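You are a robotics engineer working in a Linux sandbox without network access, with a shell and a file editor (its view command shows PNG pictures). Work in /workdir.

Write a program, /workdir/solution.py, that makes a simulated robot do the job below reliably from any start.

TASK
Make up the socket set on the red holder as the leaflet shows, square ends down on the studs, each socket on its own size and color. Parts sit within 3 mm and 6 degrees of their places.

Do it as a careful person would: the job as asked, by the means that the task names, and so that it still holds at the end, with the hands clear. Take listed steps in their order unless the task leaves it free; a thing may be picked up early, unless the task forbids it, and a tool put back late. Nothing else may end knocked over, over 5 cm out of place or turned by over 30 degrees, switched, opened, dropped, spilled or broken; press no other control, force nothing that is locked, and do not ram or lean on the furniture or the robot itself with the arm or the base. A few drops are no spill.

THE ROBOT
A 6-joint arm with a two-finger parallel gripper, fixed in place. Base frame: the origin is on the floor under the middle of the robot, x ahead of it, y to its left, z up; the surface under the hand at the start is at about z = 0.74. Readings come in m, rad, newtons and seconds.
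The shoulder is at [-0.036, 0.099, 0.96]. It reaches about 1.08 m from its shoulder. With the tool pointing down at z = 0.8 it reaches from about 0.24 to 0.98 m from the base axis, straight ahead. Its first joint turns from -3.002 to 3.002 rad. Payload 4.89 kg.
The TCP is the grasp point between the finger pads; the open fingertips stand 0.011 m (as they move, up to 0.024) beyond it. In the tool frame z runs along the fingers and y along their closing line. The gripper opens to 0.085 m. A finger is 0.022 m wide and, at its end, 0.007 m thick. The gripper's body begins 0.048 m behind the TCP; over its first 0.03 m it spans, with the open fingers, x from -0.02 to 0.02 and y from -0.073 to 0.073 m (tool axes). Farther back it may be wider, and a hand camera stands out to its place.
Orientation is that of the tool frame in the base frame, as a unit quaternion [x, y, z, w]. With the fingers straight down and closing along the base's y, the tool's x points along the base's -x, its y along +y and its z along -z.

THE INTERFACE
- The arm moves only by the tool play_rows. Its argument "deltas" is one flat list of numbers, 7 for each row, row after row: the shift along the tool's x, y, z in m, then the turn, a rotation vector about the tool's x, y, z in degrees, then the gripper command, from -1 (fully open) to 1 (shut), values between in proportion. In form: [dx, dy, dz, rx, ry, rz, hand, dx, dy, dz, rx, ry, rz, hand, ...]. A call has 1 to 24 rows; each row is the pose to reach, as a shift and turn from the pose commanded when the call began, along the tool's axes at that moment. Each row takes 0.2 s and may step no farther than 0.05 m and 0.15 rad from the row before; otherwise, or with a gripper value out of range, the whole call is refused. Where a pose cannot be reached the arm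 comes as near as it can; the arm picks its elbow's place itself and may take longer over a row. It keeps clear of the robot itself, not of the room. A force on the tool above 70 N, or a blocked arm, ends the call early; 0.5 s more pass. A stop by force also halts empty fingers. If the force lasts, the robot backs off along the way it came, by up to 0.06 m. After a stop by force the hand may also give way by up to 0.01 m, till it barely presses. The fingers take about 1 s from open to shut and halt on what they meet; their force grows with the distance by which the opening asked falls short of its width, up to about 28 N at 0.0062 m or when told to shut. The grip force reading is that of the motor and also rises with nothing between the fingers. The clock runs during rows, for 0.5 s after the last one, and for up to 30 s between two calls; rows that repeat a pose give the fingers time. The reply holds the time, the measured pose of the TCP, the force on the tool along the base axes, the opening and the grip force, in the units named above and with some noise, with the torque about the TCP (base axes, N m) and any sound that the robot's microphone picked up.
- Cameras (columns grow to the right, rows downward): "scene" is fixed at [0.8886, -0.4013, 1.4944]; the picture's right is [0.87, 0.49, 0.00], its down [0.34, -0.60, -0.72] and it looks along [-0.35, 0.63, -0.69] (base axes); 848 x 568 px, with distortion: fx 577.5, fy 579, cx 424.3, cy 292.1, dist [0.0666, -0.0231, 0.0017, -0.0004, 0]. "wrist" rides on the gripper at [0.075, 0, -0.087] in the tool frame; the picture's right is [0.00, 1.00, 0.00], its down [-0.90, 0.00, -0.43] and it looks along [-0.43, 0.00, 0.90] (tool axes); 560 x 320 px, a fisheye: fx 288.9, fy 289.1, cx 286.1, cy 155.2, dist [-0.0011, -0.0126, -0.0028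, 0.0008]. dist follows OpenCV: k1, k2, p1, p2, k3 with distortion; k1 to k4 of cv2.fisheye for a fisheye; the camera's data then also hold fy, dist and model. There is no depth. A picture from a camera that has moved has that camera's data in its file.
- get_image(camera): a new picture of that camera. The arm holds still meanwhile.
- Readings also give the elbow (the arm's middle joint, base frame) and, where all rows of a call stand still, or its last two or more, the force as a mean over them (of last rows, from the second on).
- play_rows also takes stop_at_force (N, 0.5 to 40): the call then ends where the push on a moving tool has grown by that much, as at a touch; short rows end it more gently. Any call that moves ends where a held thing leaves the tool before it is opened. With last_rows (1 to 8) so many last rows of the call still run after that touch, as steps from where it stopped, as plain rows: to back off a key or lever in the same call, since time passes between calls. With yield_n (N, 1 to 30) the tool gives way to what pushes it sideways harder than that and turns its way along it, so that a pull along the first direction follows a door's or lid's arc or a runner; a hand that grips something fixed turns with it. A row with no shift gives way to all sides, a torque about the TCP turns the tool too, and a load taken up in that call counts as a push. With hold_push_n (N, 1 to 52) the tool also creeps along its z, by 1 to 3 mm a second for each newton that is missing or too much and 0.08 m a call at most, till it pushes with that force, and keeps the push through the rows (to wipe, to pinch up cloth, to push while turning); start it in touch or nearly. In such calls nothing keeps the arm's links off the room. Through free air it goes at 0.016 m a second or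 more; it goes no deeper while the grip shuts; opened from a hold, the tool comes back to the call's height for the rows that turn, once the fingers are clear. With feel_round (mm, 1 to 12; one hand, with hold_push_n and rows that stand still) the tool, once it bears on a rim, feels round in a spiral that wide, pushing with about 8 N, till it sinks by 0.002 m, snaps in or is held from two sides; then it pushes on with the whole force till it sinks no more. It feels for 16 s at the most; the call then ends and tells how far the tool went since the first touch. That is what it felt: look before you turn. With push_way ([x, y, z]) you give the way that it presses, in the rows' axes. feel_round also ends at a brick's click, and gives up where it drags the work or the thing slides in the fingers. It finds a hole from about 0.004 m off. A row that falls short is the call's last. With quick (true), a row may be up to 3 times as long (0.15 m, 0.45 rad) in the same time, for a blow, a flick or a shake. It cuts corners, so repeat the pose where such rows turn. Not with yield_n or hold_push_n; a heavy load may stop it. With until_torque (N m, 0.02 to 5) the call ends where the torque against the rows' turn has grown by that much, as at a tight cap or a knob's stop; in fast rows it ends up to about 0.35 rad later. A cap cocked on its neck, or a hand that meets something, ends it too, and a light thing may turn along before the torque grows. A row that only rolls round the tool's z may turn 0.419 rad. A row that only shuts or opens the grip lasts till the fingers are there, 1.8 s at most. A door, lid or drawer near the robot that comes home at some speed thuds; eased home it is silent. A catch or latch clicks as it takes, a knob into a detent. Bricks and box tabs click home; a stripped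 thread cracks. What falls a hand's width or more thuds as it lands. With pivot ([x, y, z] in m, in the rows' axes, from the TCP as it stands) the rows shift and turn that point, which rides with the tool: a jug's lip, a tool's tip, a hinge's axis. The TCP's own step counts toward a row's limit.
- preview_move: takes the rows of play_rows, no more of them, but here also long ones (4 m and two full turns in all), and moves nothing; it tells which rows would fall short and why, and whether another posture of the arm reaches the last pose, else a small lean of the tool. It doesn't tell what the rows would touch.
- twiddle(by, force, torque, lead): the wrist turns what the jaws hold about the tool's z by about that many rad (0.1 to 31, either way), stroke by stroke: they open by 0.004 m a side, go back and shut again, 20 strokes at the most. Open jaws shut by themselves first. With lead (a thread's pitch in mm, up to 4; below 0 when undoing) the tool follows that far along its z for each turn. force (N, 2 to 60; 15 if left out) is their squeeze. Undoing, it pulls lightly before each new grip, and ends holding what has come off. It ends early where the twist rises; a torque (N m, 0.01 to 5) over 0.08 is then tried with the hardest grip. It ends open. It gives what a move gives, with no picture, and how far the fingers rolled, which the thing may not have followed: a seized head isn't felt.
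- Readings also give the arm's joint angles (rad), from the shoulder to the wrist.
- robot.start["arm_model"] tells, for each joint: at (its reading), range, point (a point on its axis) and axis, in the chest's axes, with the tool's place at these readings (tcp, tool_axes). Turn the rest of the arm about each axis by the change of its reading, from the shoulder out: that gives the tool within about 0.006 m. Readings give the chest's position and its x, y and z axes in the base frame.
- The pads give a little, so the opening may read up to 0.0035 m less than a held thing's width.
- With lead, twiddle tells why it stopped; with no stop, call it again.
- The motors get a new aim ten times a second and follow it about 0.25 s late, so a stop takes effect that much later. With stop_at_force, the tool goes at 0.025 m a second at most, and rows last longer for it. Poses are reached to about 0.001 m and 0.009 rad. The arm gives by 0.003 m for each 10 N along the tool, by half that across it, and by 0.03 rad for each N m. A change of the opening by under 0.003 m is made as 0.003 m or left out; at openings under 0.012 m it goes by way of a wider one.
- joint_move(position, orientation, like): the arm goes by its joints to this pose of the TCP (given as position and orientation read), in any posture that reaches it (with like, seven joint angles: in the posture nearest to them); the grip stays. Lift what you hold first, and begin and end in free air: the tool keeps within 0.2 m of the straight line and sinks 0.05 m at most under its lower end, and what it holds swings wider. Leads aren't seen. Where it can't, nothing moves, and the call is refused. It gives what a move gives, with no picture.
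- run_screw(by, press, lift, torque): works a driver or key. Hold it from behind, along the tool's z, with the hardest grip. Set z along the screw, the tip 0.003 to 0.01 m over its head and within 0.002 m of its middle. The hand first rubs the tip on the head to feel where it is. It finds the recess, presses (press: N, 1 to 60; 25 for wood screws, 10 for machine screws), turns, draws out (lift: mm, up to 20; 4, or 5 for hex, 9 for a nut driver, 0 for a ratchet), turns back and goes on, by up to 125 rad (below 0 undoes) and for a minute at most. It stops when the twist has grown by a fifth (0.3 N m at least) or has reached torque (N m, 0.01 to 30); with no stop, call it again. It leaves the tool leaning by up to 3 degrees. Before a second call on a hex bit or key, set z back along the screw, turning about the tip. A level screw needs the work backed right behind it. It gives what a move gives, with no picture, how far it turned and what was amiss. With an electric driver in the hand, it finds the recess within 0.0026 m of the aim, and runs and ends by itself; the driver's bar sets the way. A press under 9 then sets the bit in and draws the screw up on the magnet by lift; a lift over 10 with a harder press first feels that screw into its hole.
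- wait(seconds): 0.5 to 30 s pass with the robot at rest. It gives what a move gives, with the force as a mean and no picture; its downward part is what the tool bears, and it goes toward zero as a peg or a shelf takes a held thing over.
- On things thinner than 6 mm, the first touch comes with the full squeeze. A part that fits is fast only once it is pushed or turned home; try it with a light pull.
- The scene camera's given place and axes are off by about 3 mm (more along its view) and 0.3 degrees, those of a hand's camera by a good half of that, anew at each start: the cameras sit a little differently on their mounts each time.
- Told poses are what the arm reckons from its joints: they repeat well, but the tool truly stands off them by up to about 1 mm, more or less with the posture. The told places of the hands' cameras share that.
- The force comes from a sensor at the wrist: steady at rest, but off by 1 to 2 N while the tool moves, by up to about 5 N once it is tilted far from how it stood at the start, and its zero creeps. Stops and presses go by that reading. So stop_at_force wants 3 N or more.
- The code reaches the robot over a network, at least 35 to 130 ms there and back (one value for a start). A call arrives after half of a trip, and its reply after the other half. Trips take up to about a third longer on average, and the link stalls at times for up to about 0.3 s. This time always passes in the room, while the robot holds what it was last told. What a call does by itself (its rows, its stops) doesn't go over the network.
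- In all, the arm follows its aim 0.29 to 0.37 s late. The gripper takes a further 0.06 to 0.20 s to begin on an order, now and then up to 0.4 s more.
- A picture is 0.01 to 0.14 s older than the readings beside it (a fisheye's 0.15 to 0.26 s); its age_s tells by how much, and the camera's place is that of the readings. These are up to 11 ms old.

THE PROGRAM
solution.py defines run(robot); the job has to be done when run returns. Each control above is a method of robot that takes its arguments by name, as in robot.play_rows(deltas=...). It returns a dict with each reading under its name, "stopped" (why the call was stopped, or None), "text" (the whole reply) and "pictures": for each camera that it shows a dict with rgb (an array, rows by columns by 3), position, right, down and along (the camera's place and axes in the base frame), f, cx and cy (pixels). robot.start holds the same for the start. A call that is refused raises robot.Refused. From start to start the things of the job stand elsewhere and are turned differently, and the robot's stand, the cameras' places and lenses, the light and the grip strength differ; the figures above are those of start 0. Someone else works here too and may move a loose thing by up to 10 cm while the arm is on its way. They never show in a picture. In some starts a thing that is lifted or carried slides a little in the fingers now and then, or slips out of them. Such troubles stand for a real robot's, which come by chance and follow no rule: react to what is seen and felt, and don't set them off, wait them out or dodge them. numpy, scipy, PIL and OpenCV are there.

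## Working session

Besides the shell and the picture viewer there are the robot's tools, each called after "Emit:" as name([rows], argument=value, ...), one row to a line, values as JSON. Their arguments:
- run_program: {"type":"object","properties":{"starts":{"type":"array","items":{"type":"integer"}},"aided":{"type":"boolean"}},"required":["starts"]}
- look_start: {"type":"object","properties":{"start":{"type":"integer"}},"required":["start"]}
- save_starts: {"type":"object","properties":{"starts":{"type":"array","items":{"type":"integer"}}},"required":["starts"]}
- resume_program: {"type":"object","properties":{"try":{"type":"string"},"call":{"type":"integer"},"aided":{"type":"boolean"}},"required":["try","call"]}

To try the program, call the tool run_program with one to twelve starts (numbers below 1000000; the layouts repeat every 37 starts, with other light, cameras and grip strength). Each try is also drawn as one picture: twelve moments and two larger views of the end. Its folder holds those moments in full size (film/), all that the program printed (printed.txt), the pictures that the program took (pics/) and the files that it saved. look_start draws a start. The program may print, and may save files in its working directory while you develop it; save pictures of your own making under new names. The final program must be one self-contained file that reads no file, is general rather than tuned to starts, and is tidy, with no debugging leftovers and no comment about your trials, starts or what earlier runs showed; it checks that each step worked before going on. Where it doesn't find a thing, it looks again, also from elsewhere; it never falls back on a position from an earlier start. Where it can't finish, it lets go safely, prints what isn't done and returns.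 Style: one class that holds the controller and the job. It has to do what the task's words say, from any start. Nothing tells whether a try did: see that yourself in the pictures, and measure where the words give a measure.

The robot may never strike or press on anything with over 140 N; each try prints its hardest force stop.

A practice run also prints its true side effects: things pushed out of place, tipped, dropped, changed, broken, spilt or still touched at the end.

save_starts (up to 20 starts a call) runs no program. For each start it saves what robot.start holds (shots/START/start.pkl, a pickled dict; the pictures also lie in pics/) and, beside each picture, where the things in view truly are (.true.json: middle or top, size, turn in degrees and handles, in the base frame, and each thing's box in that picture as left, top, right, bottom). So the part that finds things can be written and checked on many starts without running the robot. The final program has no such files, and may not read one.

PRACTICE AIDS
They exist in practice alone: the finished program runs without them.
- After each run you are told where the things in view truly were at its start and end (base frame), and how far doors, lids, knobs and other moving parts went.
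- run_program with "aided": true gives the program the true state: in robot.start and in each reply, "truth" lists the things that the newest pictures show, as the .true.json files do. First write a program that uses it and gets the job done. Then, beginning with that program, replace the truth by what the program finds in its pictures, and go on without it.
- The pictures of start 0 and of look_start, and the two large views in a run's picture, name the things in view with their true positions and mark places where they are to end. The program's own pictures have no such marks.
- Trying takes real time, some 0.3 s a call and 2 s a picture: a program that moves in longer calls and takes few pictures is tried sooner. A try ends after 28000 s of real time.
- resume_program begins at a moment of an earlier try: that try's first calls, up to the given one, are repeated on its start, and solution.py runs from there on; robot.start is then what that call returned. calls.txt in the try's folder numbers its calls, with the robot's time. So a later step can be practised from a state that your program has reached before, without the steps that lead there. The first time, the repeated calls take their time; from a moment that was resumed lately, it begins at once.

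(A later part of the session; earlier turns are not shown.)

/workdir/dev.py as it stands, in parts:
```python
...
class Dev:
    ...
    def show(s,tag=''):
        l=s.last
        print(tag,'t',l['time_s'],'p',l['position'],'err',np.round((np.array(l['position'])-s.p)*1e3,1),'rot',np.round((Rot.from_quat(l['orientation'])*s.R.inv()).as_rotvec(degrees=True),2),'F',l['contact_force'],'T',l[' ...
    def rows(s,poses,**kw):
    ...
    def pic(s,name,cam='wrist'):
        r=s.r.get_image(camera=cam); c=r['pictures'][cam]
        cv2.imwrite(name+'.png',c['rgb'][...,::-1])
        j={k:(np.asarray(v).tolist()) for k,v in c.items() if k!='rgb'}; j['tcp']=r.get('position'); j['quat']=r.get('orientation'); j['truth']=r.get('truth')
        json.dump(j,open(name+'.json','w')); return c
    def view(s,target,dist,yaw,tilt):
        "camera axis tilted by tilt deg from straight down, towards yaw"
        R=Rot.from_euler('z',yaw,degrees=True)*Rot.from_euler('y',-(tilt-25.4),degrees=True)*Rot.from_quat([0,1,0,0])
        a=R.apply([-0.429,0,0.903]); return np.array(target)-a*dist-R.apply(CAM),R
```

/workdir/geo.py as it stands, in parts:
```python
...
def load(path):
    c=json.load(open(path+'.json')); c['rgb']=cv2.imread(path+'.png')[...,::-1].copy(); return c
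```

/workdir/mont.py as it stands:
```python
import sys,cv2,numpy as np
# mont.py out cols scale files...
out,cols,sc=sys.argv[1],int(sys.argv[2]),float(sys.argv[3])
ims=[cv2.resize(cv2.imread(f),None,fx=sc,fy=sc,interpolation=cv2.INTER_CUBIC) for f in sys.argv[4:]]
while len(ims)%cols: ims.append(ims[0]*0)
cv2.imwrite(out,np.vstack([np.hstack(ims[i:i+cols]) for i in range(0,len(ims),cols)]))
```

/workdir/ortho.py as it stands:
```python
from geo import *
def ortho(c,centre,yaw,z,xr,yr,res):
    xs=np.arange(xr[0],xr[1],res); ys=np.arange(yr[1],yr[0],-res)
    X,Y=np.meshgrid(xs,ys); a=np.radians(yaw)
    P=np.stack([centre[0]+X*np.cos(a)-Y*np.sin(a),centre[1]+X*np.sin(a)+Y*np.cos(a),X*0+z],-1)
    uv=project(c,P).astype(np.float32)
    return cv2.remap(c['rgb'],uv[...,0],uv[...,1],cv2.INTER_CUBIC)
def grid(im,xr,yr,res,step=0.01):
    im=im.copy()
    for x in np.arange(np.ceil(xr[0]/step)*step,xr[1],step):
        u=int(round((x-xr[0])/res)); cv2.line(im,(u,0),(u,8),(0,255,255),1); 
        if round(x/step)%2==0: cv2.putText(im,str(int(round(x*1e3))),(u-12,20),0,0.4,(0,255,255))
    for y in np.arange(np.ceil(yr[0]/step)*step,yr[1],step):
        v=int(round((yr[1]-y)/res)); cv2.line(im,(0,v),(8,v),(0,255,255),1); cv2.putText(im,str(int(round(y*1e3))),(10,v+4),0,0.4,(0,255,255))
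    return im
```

View /workdir/v/a.png

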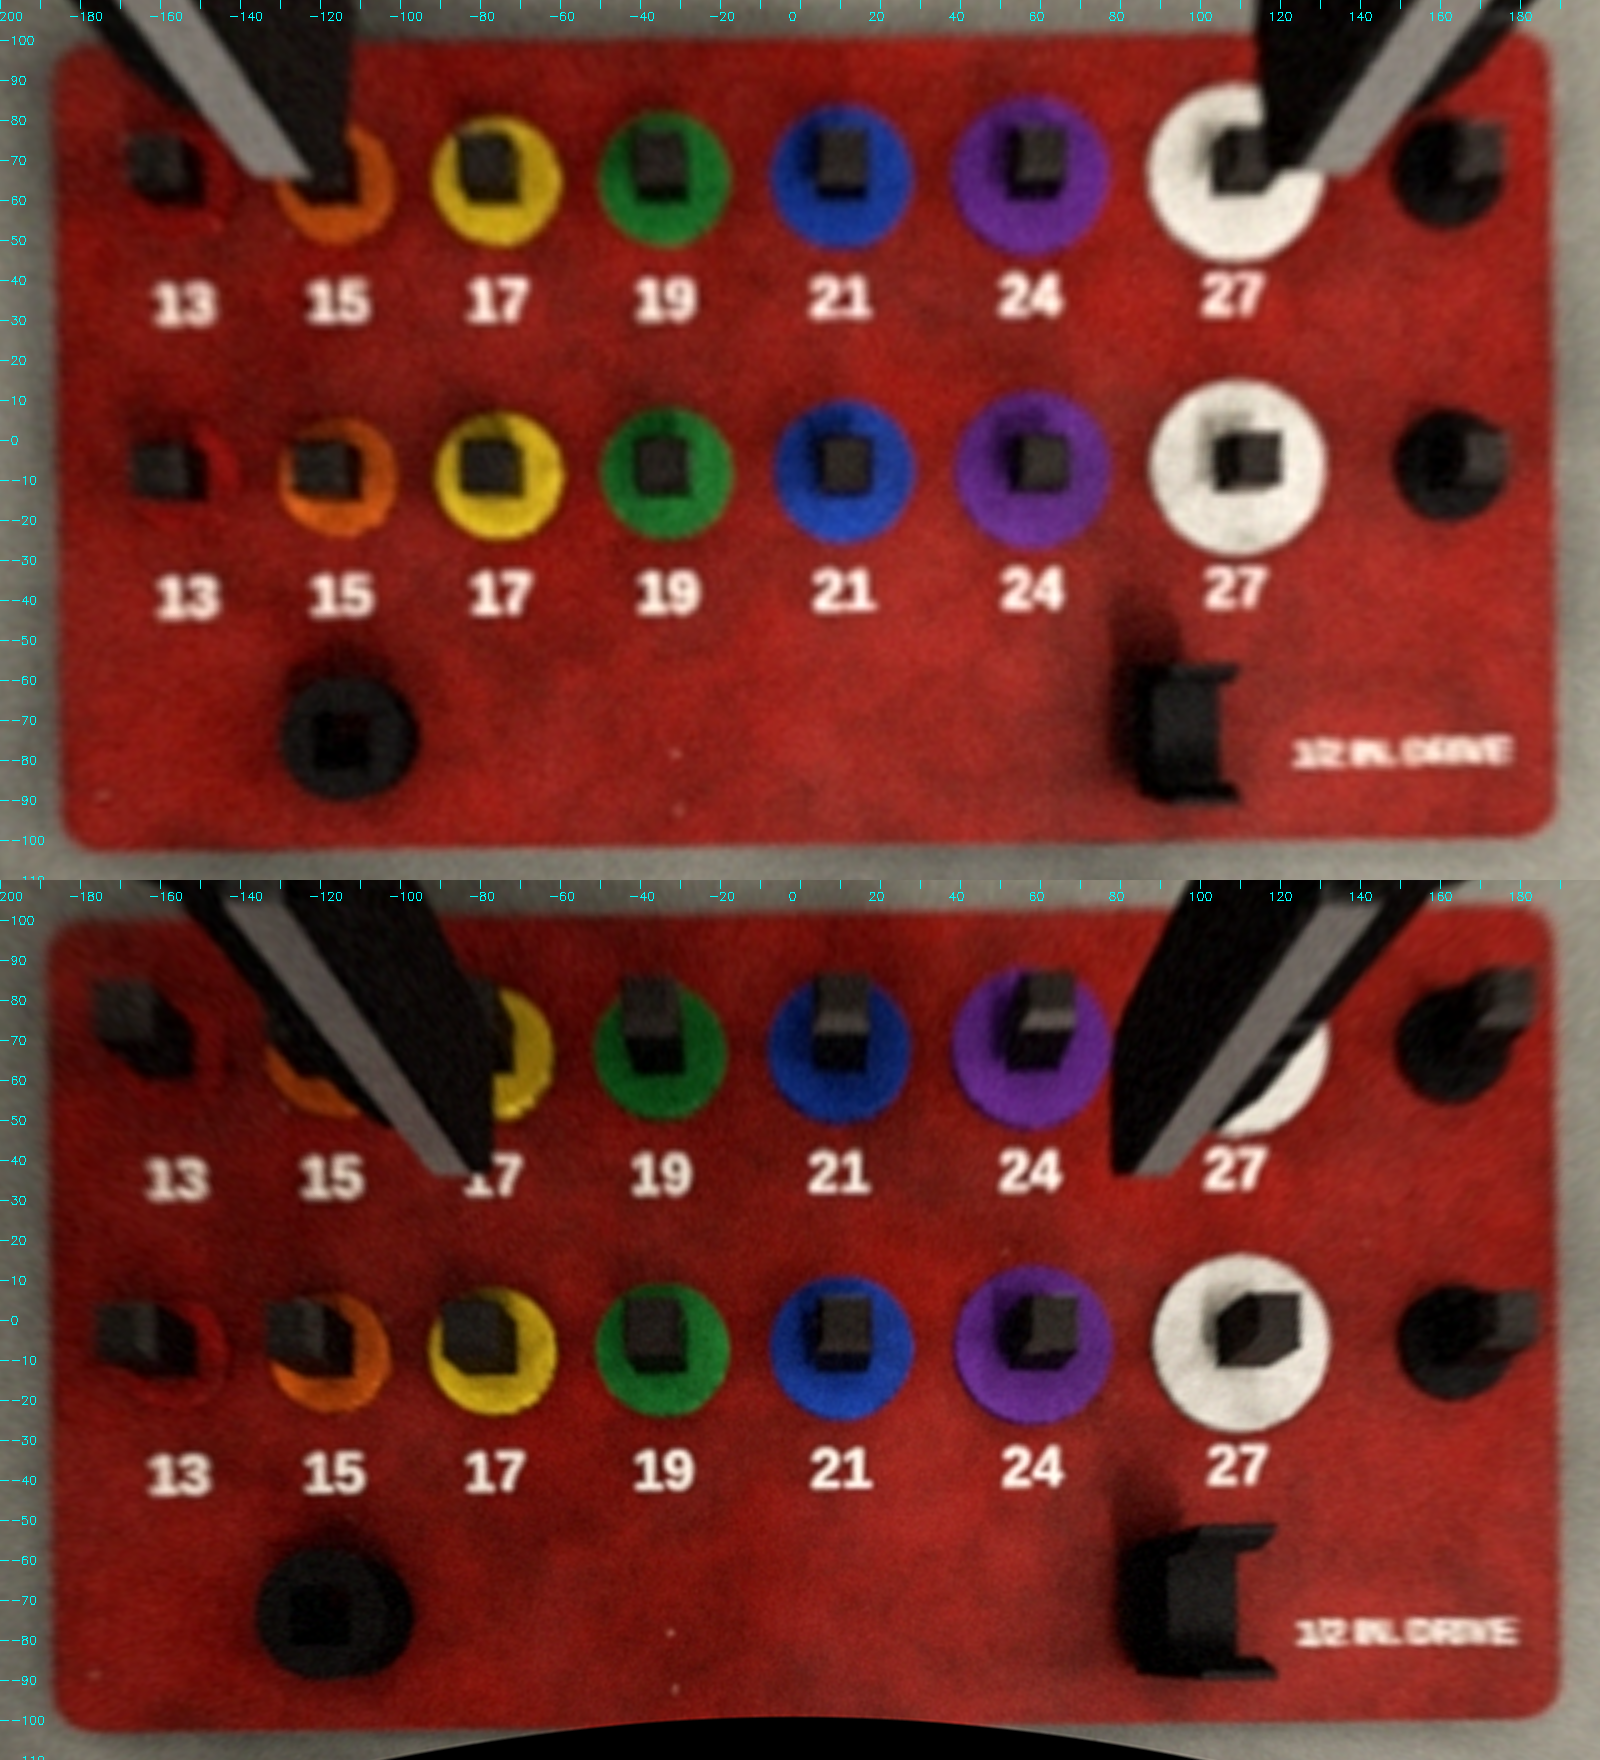

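```bash
cd /workdir; python3 -c "
import json,pickle,numpy as np
from ortho import *
o=[]
for i in range(26):
    d=pickle.load(open(f'shots/{i}/start.pkl','rb'))
    t=json.load(open(f'shots/{i}/pics/000_scene.true.json'))['things']
    m=d['arm_model']; b=np.array(d['chest position'])+m['point'][0]
    P=np.array([x['centre'][:2] for x in t[1:]]); r=np.linalg.norm(P-b[:2],axis=1)
    D=np.linalg.norm(P[:,None]-P[None],axis=2)+np.eye(len(P)); S=np.array([x['size'][0] for x in t[1:]])/2
    G=D-S[:,None]-S[None]
    print(i,np.round(b,3),t[0]['foot_top_z'],t[0]['yaw'],'r',np.round(np.sort(r)[[0,-3,-2,-1]],3),t[1+r.argmax()]['name'],'mind',D.min().round(3),G.min().round(3),set(x['tilt'] for x in t),d['position'],d['orientation'],len(t))
    c=load(f'shots/{i}/pics/000_scene'); o.append(ortho(c,t[0]['centre'],t[0]['yaw'],0.746,(-.2,.2),(-.11,.11),0.001))
while len(o)%4: o.append(o[0]*0)
cv2.imwrite('v/a.png',np.vstack([np.hstack(o[i:i+4]) for i in range(0,len(o),4)])[...,::-1])
for i in (1,5): 
  d=pickle.load(open(f'shots/{i}/start.pkl','rb'));print(d['arm_model']); print({k:v for k,v in d['pictures']['wrist'].items() if k!='rgb'})
"
```

```text
0 [0.06 0.   0.96] [0.74, 0.779] -46.0 r [0.351 0.762 0.827 0.857] purple banded socket mind 0.049 0.024 {0} [0.3903, 0.5068, 0.9867] [0.0, 1.0, 0.0, 0.0] 16
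1 [0.06 0.   0.96] [0.74, 0.779] -47.0 r [0.503 0.89  0.945 0.968] orange banded socket mind 0.066 0.035 {0} [0.5339, -0.1383, 1.0019] [0.0, 1.0, 0.0, 0.0] 16
2 [0.06 0.   0.96] [0.74, 0.779] -45.0 r [0.387 0.788 0.854 0.91 ] purple banded socket mind 0.064 0.036 {0} [0.534, -0.2789, 1.0401] [0.0, 1.0, 0.0, 0.0] 16
3 [0.06 0.   0.96] [0.74, 0.779] -43.0 r [0.451 0.881 0.95  0.962] orange banded deep socket mind 0.061 0.036 {0} [0.5905, -0.1617, 0.9923] [0.0, 1.0, 0.0, 0.0] 16
4 [ 0.06 -0.    0.96] [0.74, 0.779] -43.0 r [0.407 0.943 0.948 1.006] purple banded socket mind 0.053 0.028 {0} [0.534, 0.2164, 0.9901] [0.0, 1.0, 0.0, 0.0] 16
5 [0.06 0.   0.96] [0.74, 0.779] -44.0 r [0.503 0.874 0.974 1.005] red banded deep socket mind 0.053 0.025 {0} [0.5755, -0.1401, 1.0349] [-0.001, 1.0, 0.001, 0.0] 16
6 [0.06 0.   0.96] [0.74, 0.779] 135.0 r [0.504 0.857 0.95  0.998] orange banded deep socket mind 0.058 0.035 {0} [0.5001, 0.2532, 0.985] [-0.001, 1.0, 0.0, 0.0] 16
7 [ 0.06 -0.    0.96] [0.74, 0.779] -51.0 r [0.444 0.801 0.853 0.917] purple banded socket mind 0.06 0.03 {0} [0.4653, 0.4111, 0.9959] [0.0, 1.0, 0.0, 0.0] 16
8 [0.06 0.   0.96] [0.74, 0.779] -47.0 r [0.41  0.805 0.811 0.943] yellow banded deep socket mind 0.064 0.036 {0} [0.5598, -0.037, 1.0616] [-0.001, 1.0, 0.0, 0.001] 16
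9 [0.06 0.   0.96] [0.74, 0.779] -46.0 r [0.41  0.835 0.938 0.963] orange banded socket mind 0.053 0.025 {0} [0.5107, 0.329, 1.067] [0.0, 1.0, 0.001, -0.001] 16
10 [0.06 0.   0.96] [0.74, 0.779] -47.0 r [0.453 0.828 0.899 0.943] red banded deep socket mind 0.051 0.023 {0} [0.4469, 0.4503, 1.0475] [0.001, 1.0, 0.0, 0.0] 16
11 [0.06 0.   0.96] [0.74, 0.779] -45.0 r [0.499 0.848 0.898 0.9  ] purple banded socket mind 0.057 0.031 {0} [0.4036, 0.2059, 1.0296] [0.0, 1.0, 0.0, 0.0] 16
12 [0.06 0.   0.96] [0.74, 0.779] -42.0 r [0.535 0.872 0.903 0.94 ] white banded deep socket mind 0.065 0.03 {0} [0.3812, 0.3587, 1.0702] [0.0, 1.0, 0.0, -0.001] 16
13 [0.06 0.   0.96] [0.74, 0.779] -44.0 r [0.434 0.844 0.907 1.021] purple banded socket mind 0.061 0.031 {0} [0.6102, 0.0731, 1.0126] [0.0, 1.0, 0.0, 0.0] 16
14 [0.06 0.   0.96] [0.74, 0.779] -47.0 r [0.41  0.851 0.868 0.901] orange banded deep socket mind 0.059 0.036 {0} [0.514, 0.3784, 1.043] [0.0, 1.0, 0.001, -0.001] 16
15 [0.06 0.   0.96] [0.74, 0.779] -50.0 r [0.525 0.914 0.97  1.05 ] purple banded socket mind 0.055 0.029 {0} [0.5907, -0.0998, 1.0837] [-0.001, 1.0, 0.0, -0.001] 16
16 [0.06 0.   0.96] [0.74, 0.779] -50.0 r [0.373 0.813 0.816 0.839] red banded deep socket mind 0.056 0.031 {0} [0.5404, 0.234, 0.9996] [-0.001, 1.0, 0.0, 0.0] 16
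17 [0.06 0.   0.96] [0.74, 0.779] -43.0 r [0.399 0.935 0.973 0.976] blue banded socket mind 0.057 0.031 {0} [0.4819, -0.1488, 0.9842] [-0.001, 1.0, 0.0, 0.0] 16
18 [0.06 0.   0.96] [0.74, 0.779] -45.0 r [0.325 0.709 0.79  0.933] yellow banded deep socket mind 0.073 0.044 {0} [0.3262, 0.5488, 0.9954] [0.0, 1.0, 0.0, 0.0] 16
19 [0.06 0.   0.96] [0.74, 0.779] -42.0 r [0.531 0.843 0.866 0.898] white banded deep socket mind 0.051 0.027 {0} [0.1639, 0.5016, 1.0871] [0.0, 1.0, -0.001, -0.001] 16
20 [0.06 0.   0.96] [0.74, 0.779] -45.0 r [0.555 0.871 0.936 0.998] orange banded deep socket mind 0.067 0.039 {0} [0.3122, 0.5364, 1.0054] [0.0, 1.0, 0.0, 0.0] 16
21 [0.06 0.   0.96] [0.74, 0.779] -49.0 r [0.462 0.724 0.837 0.884] red banded socket mind 0.048 0.025 {0} [0.5072, 0.3007, 1.0255] [0.001, 1.0, 0.0, 0.0] 16
22 [ 0.06 -0.    0.96] [0.74, 0.779] -49.0 r [0.484 0.979 0.996 1.005] yellow banded deep socket mind 0.066 0.033 {0} [0.587, 0.087, 1.0031] [0.0, 1.0, 0.0, 0.0] 16
23 [0.06 0.   0.96] [0.74, 0.779] -43.0 r [0.51  0.895 0.906 1.008] purple banded socket mind 0.071 0.044 {0} [0.5461, -0.0925, 1.0651] [0.0, 1.0, 0.0, 0.0] 16
24 [ 0.06 -0.    0.96] [0.74, 0.779] -42.0 r [0.505 0.919 0.951 1.014] blue banded socket mind 0.067 0.039 {0} [0.3543, 0.4243, 0.9914] [0.001, 1.0, -0.001, -0.001] 16
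25 [0.06 0.   0.96] [0.74, 0.779] -45.0 r [0.516 0.919 0.92  0.923] purple banded socket mind 0.055 0.03 {0} [0.5819, 0.1279, 0.9926] [0.001, 1.0, -0.001, -0.001] 16
{'at': [-0.55903, 0.02147, 0.0, 1.91742, 1.93924, 1.5708, -0.55885], 'range': [[-2.96706, 2.96706], [-1.65806, 1.95477], [0.0, 0.0], [0.03491, 2.86234], [-1.15192, 4.76475], [-2.96706, 2.96706], [-3.05433, 3.05433]], 'point': [[0.06, 0.0, 0.0], [0.1332, 0.117, 0.0], [0.1332, 0.117, 0.0], [0.0715, 0.0011, 0.4249], [0.3815, -0.1929, 0.2838], [0.4489, -0.0852, 0.2838], [0.5337, -0.1383, 0.1839]], 'axis': [[0.0, 0.0, 1.0], [0.5303, 0.8478, 0.0], [0.0, 0.0, 0.0], [0.5303, 0.8478, 0.0], [-0.5303, -0.8478, 0.0], [-0.8478, 0.5303, -0.0004], [0.0003, -0.0002, -1.0]], 'slides': [False, False, False, False, False, False, False], 'tcp': [0.5337, -0.1383, 0.0418], 'tool_axes': [[-1.0, 0.0001, -0.0003], [0.0001, 1.0, -0.0002], [0.0003, -0.0002, -1.0]]}
{'position': array([ 0.4578, -0.1375,  1.0898]), 'right': array([ 0.e+00,  1.e+00, -4.e-04]), 'down': array([9.029e-01, 2.000e-04, 4.299e-01]), 'along': array([ 4.299e-01, -5.000e-04, -9.029e-01]), 'f': 288.9, 'cx': 286.1, 'cy': 155.2, 'fy': 289.1, 'dist': array([-0.0011, -0.0126, -0.0028,  0.0008]), 'model': 'fisheye', 'age_s': 0.241}
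{'at': [-0.52011, 0.0946, 0.0, 1.75039, 1.84342, 1.56957, -0.52098], 'range': [[-2.96706, 2.96706], [-1.65806, 1.95477], [0.0, 0.0], [0.03491, 2.86234], [-1.15192, 4.76475], [-2.96706, 2.96706], [-3.05433, 3.05433]], 'point': [[0.06, 0.0, 0.0], [0.1286, 0.1198, 0.0], [0.1286, 0.1198, 0.0], [0.0983, -0.0139, 0.4231], [0.4258, -0.2014, 0.3169], [0.4889, -0.0912, 0.3169], [0.5756, -0.1407, 0.2168]], 'axis': [[0.0, 0.0, 1.0], [0.4969, 0.8678, 0.0], [0.0, 0.0, 0.0], [0.4969, 0.8678, 0.0], [-0.4969, -0.8678, 0.0], [-0.8678, 0.4969, 0.0016], [-0.0008, 0.0018, -1.0]], 'slides': [False, False, False, False, False, False, False], 'tcp': [0.5755, -0.1404, 0.0747], 'tool_axes': [[-1.0, -0.001, 0.0008], [-0.001, 1.0, 0.0018], [-0.0008, 0.0018, -1.0]]}
{'position': array([ 0.4999, -0.1395,  1.123 ]), 'right': array([-3.e-04,  1.e+00,  3.e-03]), 'down': array([ 0.9031, -0.001 ,  0.4294]), 'along': array([ 0.4294,  0.0028, -0.9031]), 'f': 288.9, 'cx': 286.1, 'cy': 155.2, 'fy': 289.1, 'dist': array([-0.0011, -0.0126, -0.0028,  0.0008]), 'model': 'fisheye', 'age_s': 0.24}
```

View /workdir/v/a.png

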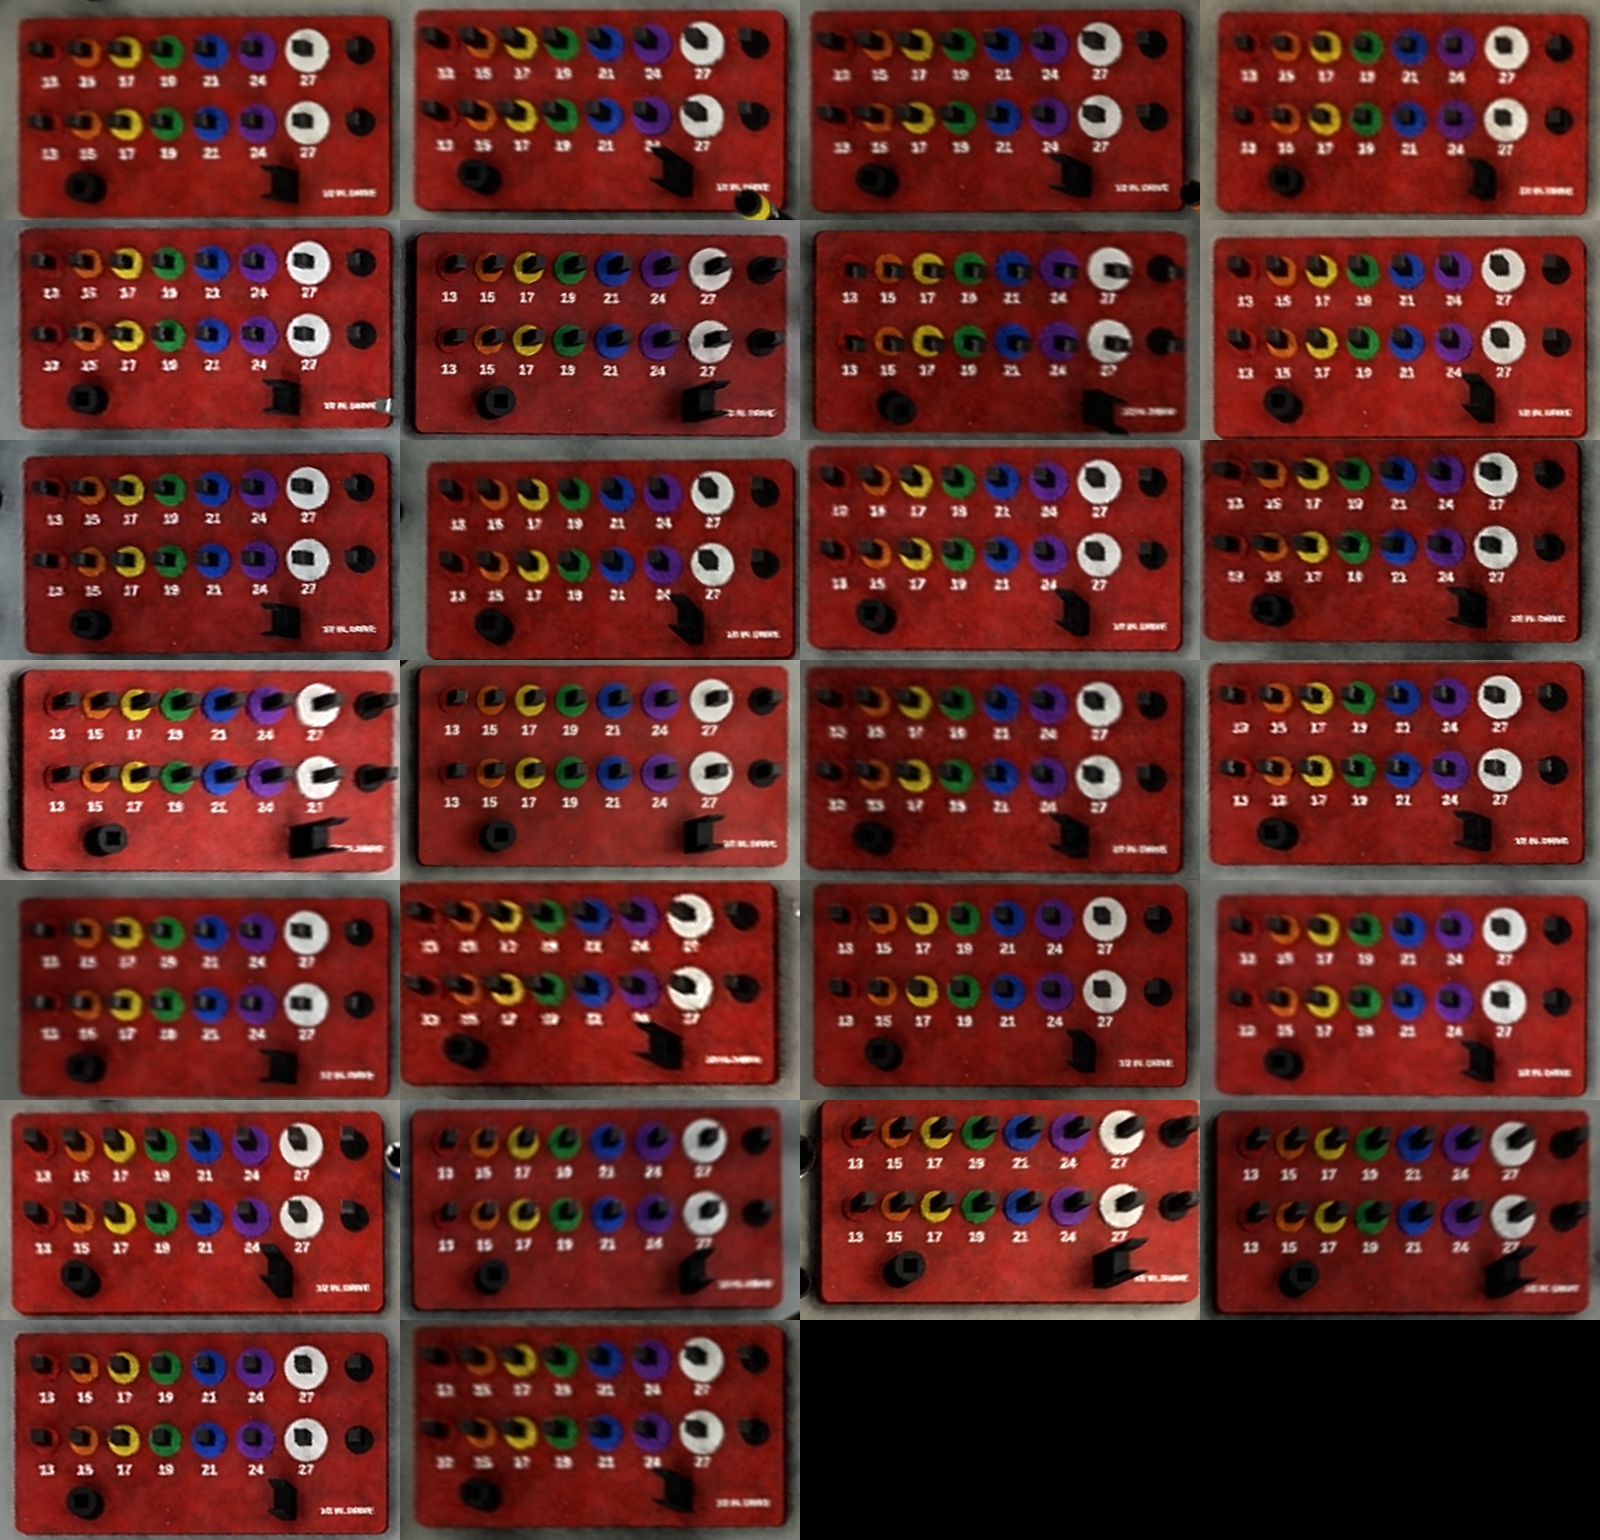

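```bash
cd /workdir; cat >> dev.py <<'E'
def arm(p,R):
    M=R.as_matrix(); W=np.array(p)-0.242*M[:,2]-[0.06,0,0.96]
    q1=np.arctan2(W[1],W[0])-np.arcsin(0.127/np.hypot(W[0],W[1])); n=np.array([-np.sin(q1),np.cos(q1),0])
    a=np.cross(n,M[:,2]); a/=np.linalg.norm(a)
    return np.linalg.norm(W+0.1*a-0.127*n), np.arctan2(np.cross(a,M[:,0])@M[:,2],a@M[:,0]), q1
def pose(yaw,tilt=0):
    return Rot.from_euler('z',yaw,degrees=True)*Rot.from_euler('y',-tilt,degrees=True)*Rot.from_quat([0,1,0,0])
def go(d,p,yaw,tilt=0,g=None,hold=1):
    "move with unwrapped yaw"
    p=np.array(p,float); r,q6,q1=arm(p,pose(yaw,tilt))
    if r>0.812 or abs(q6)>2.9: print('UNREACHABLE',p,yaw,tilt,r,q6); return False
    yaw=np.degrees(q1)+(yaw-np.degrees(q1)+180)%360-180
    y0,t0=getattr(d,'yt',(0,0)); g=d.g if g is None else g
    n=int(max(1,np.ceil(np.linalg.norm(p-d.p)/0.045),np.ceil(np.hypot(yaw-y0,tilt-t0)/8)))
    P=[(d.p+(p-d.p)*i/n,pose(y0+(yaw-y0)*i/n,t0+(tilt-t0)*i/n),g) for i in range(1,n+1)]; P+=[P[-1]]*hold
    for i in range(0,len(P),18):
        d.rows(P[i:i+18])
    d.yt=(yaw,tilt)
    if np.linalg.norm(d.last['position']-p)>0.003: d.show('OFF'); raise RuntimeError
    return True
def look(d,name,t,dist,yaw,ctilt,safe=None):
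    p,R=d.view(t,dist,yaw,ctilt); r,q6,q1=arm(p,R)
    if r>0.812 or abs(q6)>2.9: print('skip',name); return
    if safe: 
        go(d,[d.p[0],d.p[1],max(safe,d.p[2])],*getattr(d,'yt',(0,0))); go(d,[p[0],p[1],max(safe,p[2])],yaw,ctilt-25.4)
    go(d,p,yaw,ctilt-25.4); return d.pic(name)
E
cat > solution.py <<'E'
import sys; sys.path.insert(0,'/workdir')
from dev import *
def run(robot):
    d=Dev(robot); d.verbose=False
    go(d,[0.5,0.1,1.1],0)
    # gripper seen by the scene camera
    g=np.array([0.74,-0.16,1.14])
    go(d,g,30,0); d.pic('g_side','scene')
    for k,w in enumerate((-1,-0.2,0.45,1)):
        go(d,g,119.5,0,g=w,hold=6); d.pic(f'g_front{k}','scene'); d.pic(f'g_w{k}'); d.show()
    go(d,g,-60,0,g=-1,hold=6); d.pic('g_back','scene')
    h=np.array([0.588,0.249,0.746]); e=np.array([0.695,-0.719,0]); f=np.array([0.719,0.695,0])
    go(d,[0.55,0.2,1.0],0)
    k=0
    for yaw in (-120,-46,44,134,170):
        for u in (-0.08,0.08):
            look(d,f'h{k}',h+e*u,0.24,yaw,25.4); k+=1
        look(d,f'h{k}',h,0.3,yaw,10); k+=1
    for k,u in enumerate((-0.12,0,0.12)):
        look(d,f'hs{k}',h+e*u+f*0.0+[0,0,0.0],0.165,44,52,0.9)
    r=np.array([0.467,0.146,0.76])
    look(d,'r0',r,0.25,44,0,0.92)
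    look(d,'r1',r-e*0.08,0.17,44,0,0.92)
    look(d,'r2',r+e*0.08,0.2,44,0,0.92)
    look(d,'r3',r-e*0.09,0.2,44,65,0.92)
    look(d,'r4',r-e*0.05,0.25,-30,60,0.92)
    look(d,'r5',r-e*0.05,0.25,-130,50,0.95)
    for name,t in (('bar',[0.736,-0.093,0.79]),('od',[0.762,0.002,0.79]),('os',[0.663,-0.124,0.765]),('bd',[0.255,0.292,0.79]),('gs',[0.358,0.534,0.765]),('ad',[0.525,0.504,0.765])):
        for k,yaw in enumerate((-150,-90,-30,30,90,150)):
            p=np.array(t)+[0,0,0]; p[2]=0.845 if t[2]>0.78 else 0.80
            if name in('gs','ad'): p[2]=0.845
            r_,q6,q1=arm(p,pose(yaw))
            if abs(q6)>2.9: continue
            if k==0 or d.p[2]<0.84: go(d,[d.p[0],d.p[1],0.9],*d.yt); go(d,[p[0],p[1],0.9],yaw)
            elif np.linalg.norm(d.p-p)>0.01: go(d,[d.p[0],d.p[1],0.9],*d.yt); go(d,[p[0],p[1],0.9],yaw)
            go(d,p,yaw); d.pic(f'{name}{k}')
    go(d,d.p+[0,0,0.1],*d.yt)
E
```

```text
(no output)
```

Emit:
run_program(starts=[0], aided=true)

```text
start 0: the program crashed; ended at 96 s after 75 calls; force stops 0; side effects: none; picture: runs/005_start0/film.png
truly, at the start (base frame, m): socket holder middle [0.588, 0.249, 0.759], turned -46.0 degrees; red banded socket middle [0.386, 0.398, 0.759], turned 59.0 degrees; red banded deep socket middle [0.787, 0.053, 0.779], turned 122.0 degrees; orange banded socket middle [0.663, -0.124, 0.759], turned -12.0 degrees; orange banded deep socket middle [0.762, 0.002, 0.779], turned 21.0 degrees; yellow banded socket middle [0.4, 0.493, 0.759], turned 73.0 degrees; yellow banded deep socket middle [0.442, 0.091, 0.779], turned -120.0 degrees; green banded socket middle [0.358, 0.534, 0.759], turned 96.0 degrees; green banded deep socket middle [0.46, 0.544, 0.779], turned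 130.0 degrees; blue banded socket middle [0.817, 0.092, 0.759], turned 146.0 degrees; blue banded deep socket middle [0.255, 0.292, 0.779], turned 102.0 degrees; purple banded socket middle [0.902, 0.159, 0.759], turned 135.0 degrees; purple banded deep socket middle [0.353, 0.355, 0.779], turned -51.0 degrees; white banded socket middle [0.887, 0.024, 0.759], turned -68.0 degrees; white banded deep socket middle [0.605, 0.43, 0.779], turned 139.0 degrees; square drive adapter middle [0.525, 0.504, 0.759], turned 154.0 degrees
truly, at the end (base frame, m): socket holder middle [0.588, 0.249, 0.759], turned -46.0 degrees; red banded socket middle [0.386, 0.398, 0.759], turned 59.0 degrees; red banded deep socket middle [0.787, 0.053, 0.779], turned 122.0 degrees; orange banded socket middle [0.663, -0.124, 0.759], turned -12.0 degrees; orange banded deep socket middle [0.762, 0.002, 0.779], turned 21.0 degrees; yellow banded socket middle [0.4, 0.493, 0.759], turned 73.0 degrees; yellow banded deep socket middle [0.442, 0.091, 0.779], turned -120.0 degrees; green banded socket middle [0.358, 0.534, 0.759], turned 96.0 degrees; green banded deep socket middle [0.46, 0.544, 0.779], turned 130.0 degrees; blue banded socket middle [0.817, 0.092, 0.759], turned 146.0 degrees; blue banded deep socket middle [0.255, 0.292, 0.779], turned 102.0 degrees; purple banded socket middle [0.902, 0.159, 0.759], turned 135.0 degrees; purple banded deep socket middle [0.353, 0.355, 0.779], turned -51.0 degrees; white banded socket middle [0.887, 0.024, 0.759], turned -68.0 degrees; white banded deep socket middle [0.605, 0.43, 0.779], turned 139.0 degrees; square drive adapter middle [0.525, 0.504, 0.759], turned 154.0 degrees
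 t 10.0 p [0.7406, -0.1599, 1.1398] err [ 0.6  0.1 -0.2] rot [ 0.1  -0.06 -0.17] F [0.2, 0.0, -0.4] T [0.01, 0.01, 0.02] w 0.0852 0.0 None []
 t 12.9 p [0.7406, -0.1599, 1.1397] err [ 0.6  0.1 -0.3] rot [ 0.1  -0.06 -0.17] F [0.4, -0.1, -0.3] T [0.02, 0.03, 0.01] w 0.0512 0.1 None []
 t 15.6 p [0.7406, -0.1599, 1.1397] err [ 0.6  0.1 -0.3] rot [ 0.1  -0.06 -0.17] F [0.6, 0.0, -0.5] T [0.01, 0.07, 0.01] w 0.0232 0.0 None []
 t 18.4 p [0.7406, -0.1599, 1.1397] err [ 0.6  0.1 -0.3] rot [ 0.1  -0.06 -0.17] F [0.4, -0.1, 0.0] T [0.01, 0.03, 0.01] w 0.0 21.0 None []
OFF t 96.1 p [0.3724, 0.1599, 0.92] err [16.9 -3.6  0. ] rot [-3.88  3.78  0.06] F [1.3, -0.3, 1.6] T [-0.05, 0.23, 0.1] w 0.0852 0.1 None []
Traceback (most recent call last):
  File "solution.py", line 25, in run
    look(d,'r3',r-e*0.09,0.2,44,65,0.92)
    ~~~~^^^^^^^^^^^^^^^^^^^^^^^^^^^^^^^^
  File "/workdir/dev.py", line 68, in look
    go(d,[d.p[0],d.p[1],max(safe,d.p[2])],*getattr(d,'yt',(0,0))); go(d,[p[0],p[1],max(safe,p[2])],yaw,ctilt-25.4)
                                                                   ~~^^^^^^^^^^^^^^^^^^^^^^^^^^^^^^^^^^^^^^^^^^^^^
  File "/workdir/dev.py", line 62, in go
    if np.linalg.norm(d.last['position']-p)>0.003: d.show('OFF'); raise RuntimeError
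                                                                  ^^^^^^^^^^^^^^^^^^
RuntimeError
```

```bash
cd /workdir; python3 - <<'E'
s=open('solution.py').read()
a=s.index("    go(d,[0.5,0.1,1.1],0)"); b=s.index("    for name,t in")
s=s[:a]+"""    h=np.array([0.588,0.249,0.746]); e=np.array([0.695,-0.719,0]); f=np.array([0.719,0.695,0]);r=np.array([0.467,0.146,0.76])
    go(d,[0.5,0.2,1.0],0)
    look(d,'r4',r-e*0.07,0.22,-110,60,0.93)
    look(d,'r5',r-e*0.07,0.22,-70,55,0.93)
    look(d,'r6',r+e*0.07,0.22,150,55,0.93)
    look(d,'hb',h-e*0.11-f*0.07,0.17,-100,55,0.93)
    look(d,'hc',h+e*0.09-f*0.07,0.2,134,60,0.93)
    go(d,[d.p[0],d.p[1],0.95],*d.yt)
"""+s[b:]
open('solution.py','w').write(s)
E
cd runs/005_start0; python3 -c "
import cv2,numpy as np
a=[cv2.imread(n+'.png')[30:430,270:600] for n in ('g_side','g_front0','g_front1','g_front2','g_front3','g_back')]
cv2.imwrite('../../v/a.png',cv2.resize(np.vstack([np.hstack(a[:3]),np.hstack(a[3:])]),None,fx=1.7,fy=1.7,interpolation=cv2.INTER_CUBIC))"
python3 ../../mont.py ../../v/b.png 2 1.7 hs0.png hs1.png hs2.png r0.png r1.png r2.png
```

```text
(no output)
```

Emit:
run_program(starts=[0], aided=true)

```text
start 0: the program ran to its end; ended at 198 s after 119 calls; force stops 0; side effects: none; picture: runs/006_start0/film.png
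truly, at the start (base frame, m): socket holder middle [0.588, 0.249, 0.759], turned -46.0 degrees; red banded socket middle [0.386, 0.398, 0.759], turned 59.0 degrees; red banded deep socket middle [0.787, 0.053, 0.779], turned 122.0 degrees; orange banded socket middle [0.663, -0.124, 0.759], turned -12.0 degrees; orange banded deep socket middle [0.762, 0.002, 0.779], turned 21.0 degrees; yellow banded socket middle [0.4, 0.493, 0.759], turned 73.0 degrees; yellow banded deep socket middle [0.442, 0.091, 0.779], turned -120.0 degrees; green banded socket middle [0.358, 0.534, 0.759], turned 96.0 degrees; green banded deep socket middle [0.46, 0.544, 0.779], turned 130.0 degrees; blue banded socket middle [0.817, 0.092, 0.759], turned 146.0 degrees; blue banded deep socket middle [0.255, 0.292, 0.779], turned 102.0 degrees; purple banded socket middle [0.902, 0.159, 0.759], turned 135.0 degrees; purple banded deep socket middle [0.353, 0.355, 0.779], turned -51.0 degrees; white banded socket middle [0.887, 0.024, 0.759], turned -68.0 degrees; white banded deep socket middle [0.605, 0.43, 0.779], turned 139.0 degrees; square drive adapter middle [0.525, 0.504, 0.759], turned 154.0 degrees
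truly, at the end (base frame, m): socket holder middle [0.588, 0.249, 0.759], turned -46.0 degrees; red banded socket middle [0.386, 0.398, 0.759], turned 59.0 degrees; red banded deep socket middle [0.787, 0.053, 0.779], turned 122.0 degrees; orange banded socket middle [0.663, -0.124, 0.759], turned -12.0 degrees; orange banded deep socket middle [0.762, 0.002, 0.779], turned 21.0 degrees; yellow banded socket middle [0.4, 0.493, 0.759], turned 73.0 degrees; yellow banded deep socket middle [0.442, 0.091, 0.779], turned -120.0 degrees; green banded socket middle [0.358, 0.534, 0.759], turned 96.0 degrees; green banded deep socket middle [0.46, 0.544, 0.779], turned 130.0 degrees; blue banded socket middle [0.817, 0.092, 0.759], turned 146.0 degrees; blue banded deep socket middle [0.255, 0.292, 0.779], turned 102.0 degrees; purple banded socket middle [0.902, 0.159, 0.759], turned 135.0 degrees; purple banded deep socket middle [0.353, 0.355, 0.779], turned -51.0 degrees; white banded socket middle [0.887, 0.024, 0.759], turned -68.0 degrees; white banded deep socket middle [0.605, 0.43, 0.779], turned 139.0 degrees; square drive adapter middle [0.525, 0.504, 0.759], turned 154.0 degrees
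```

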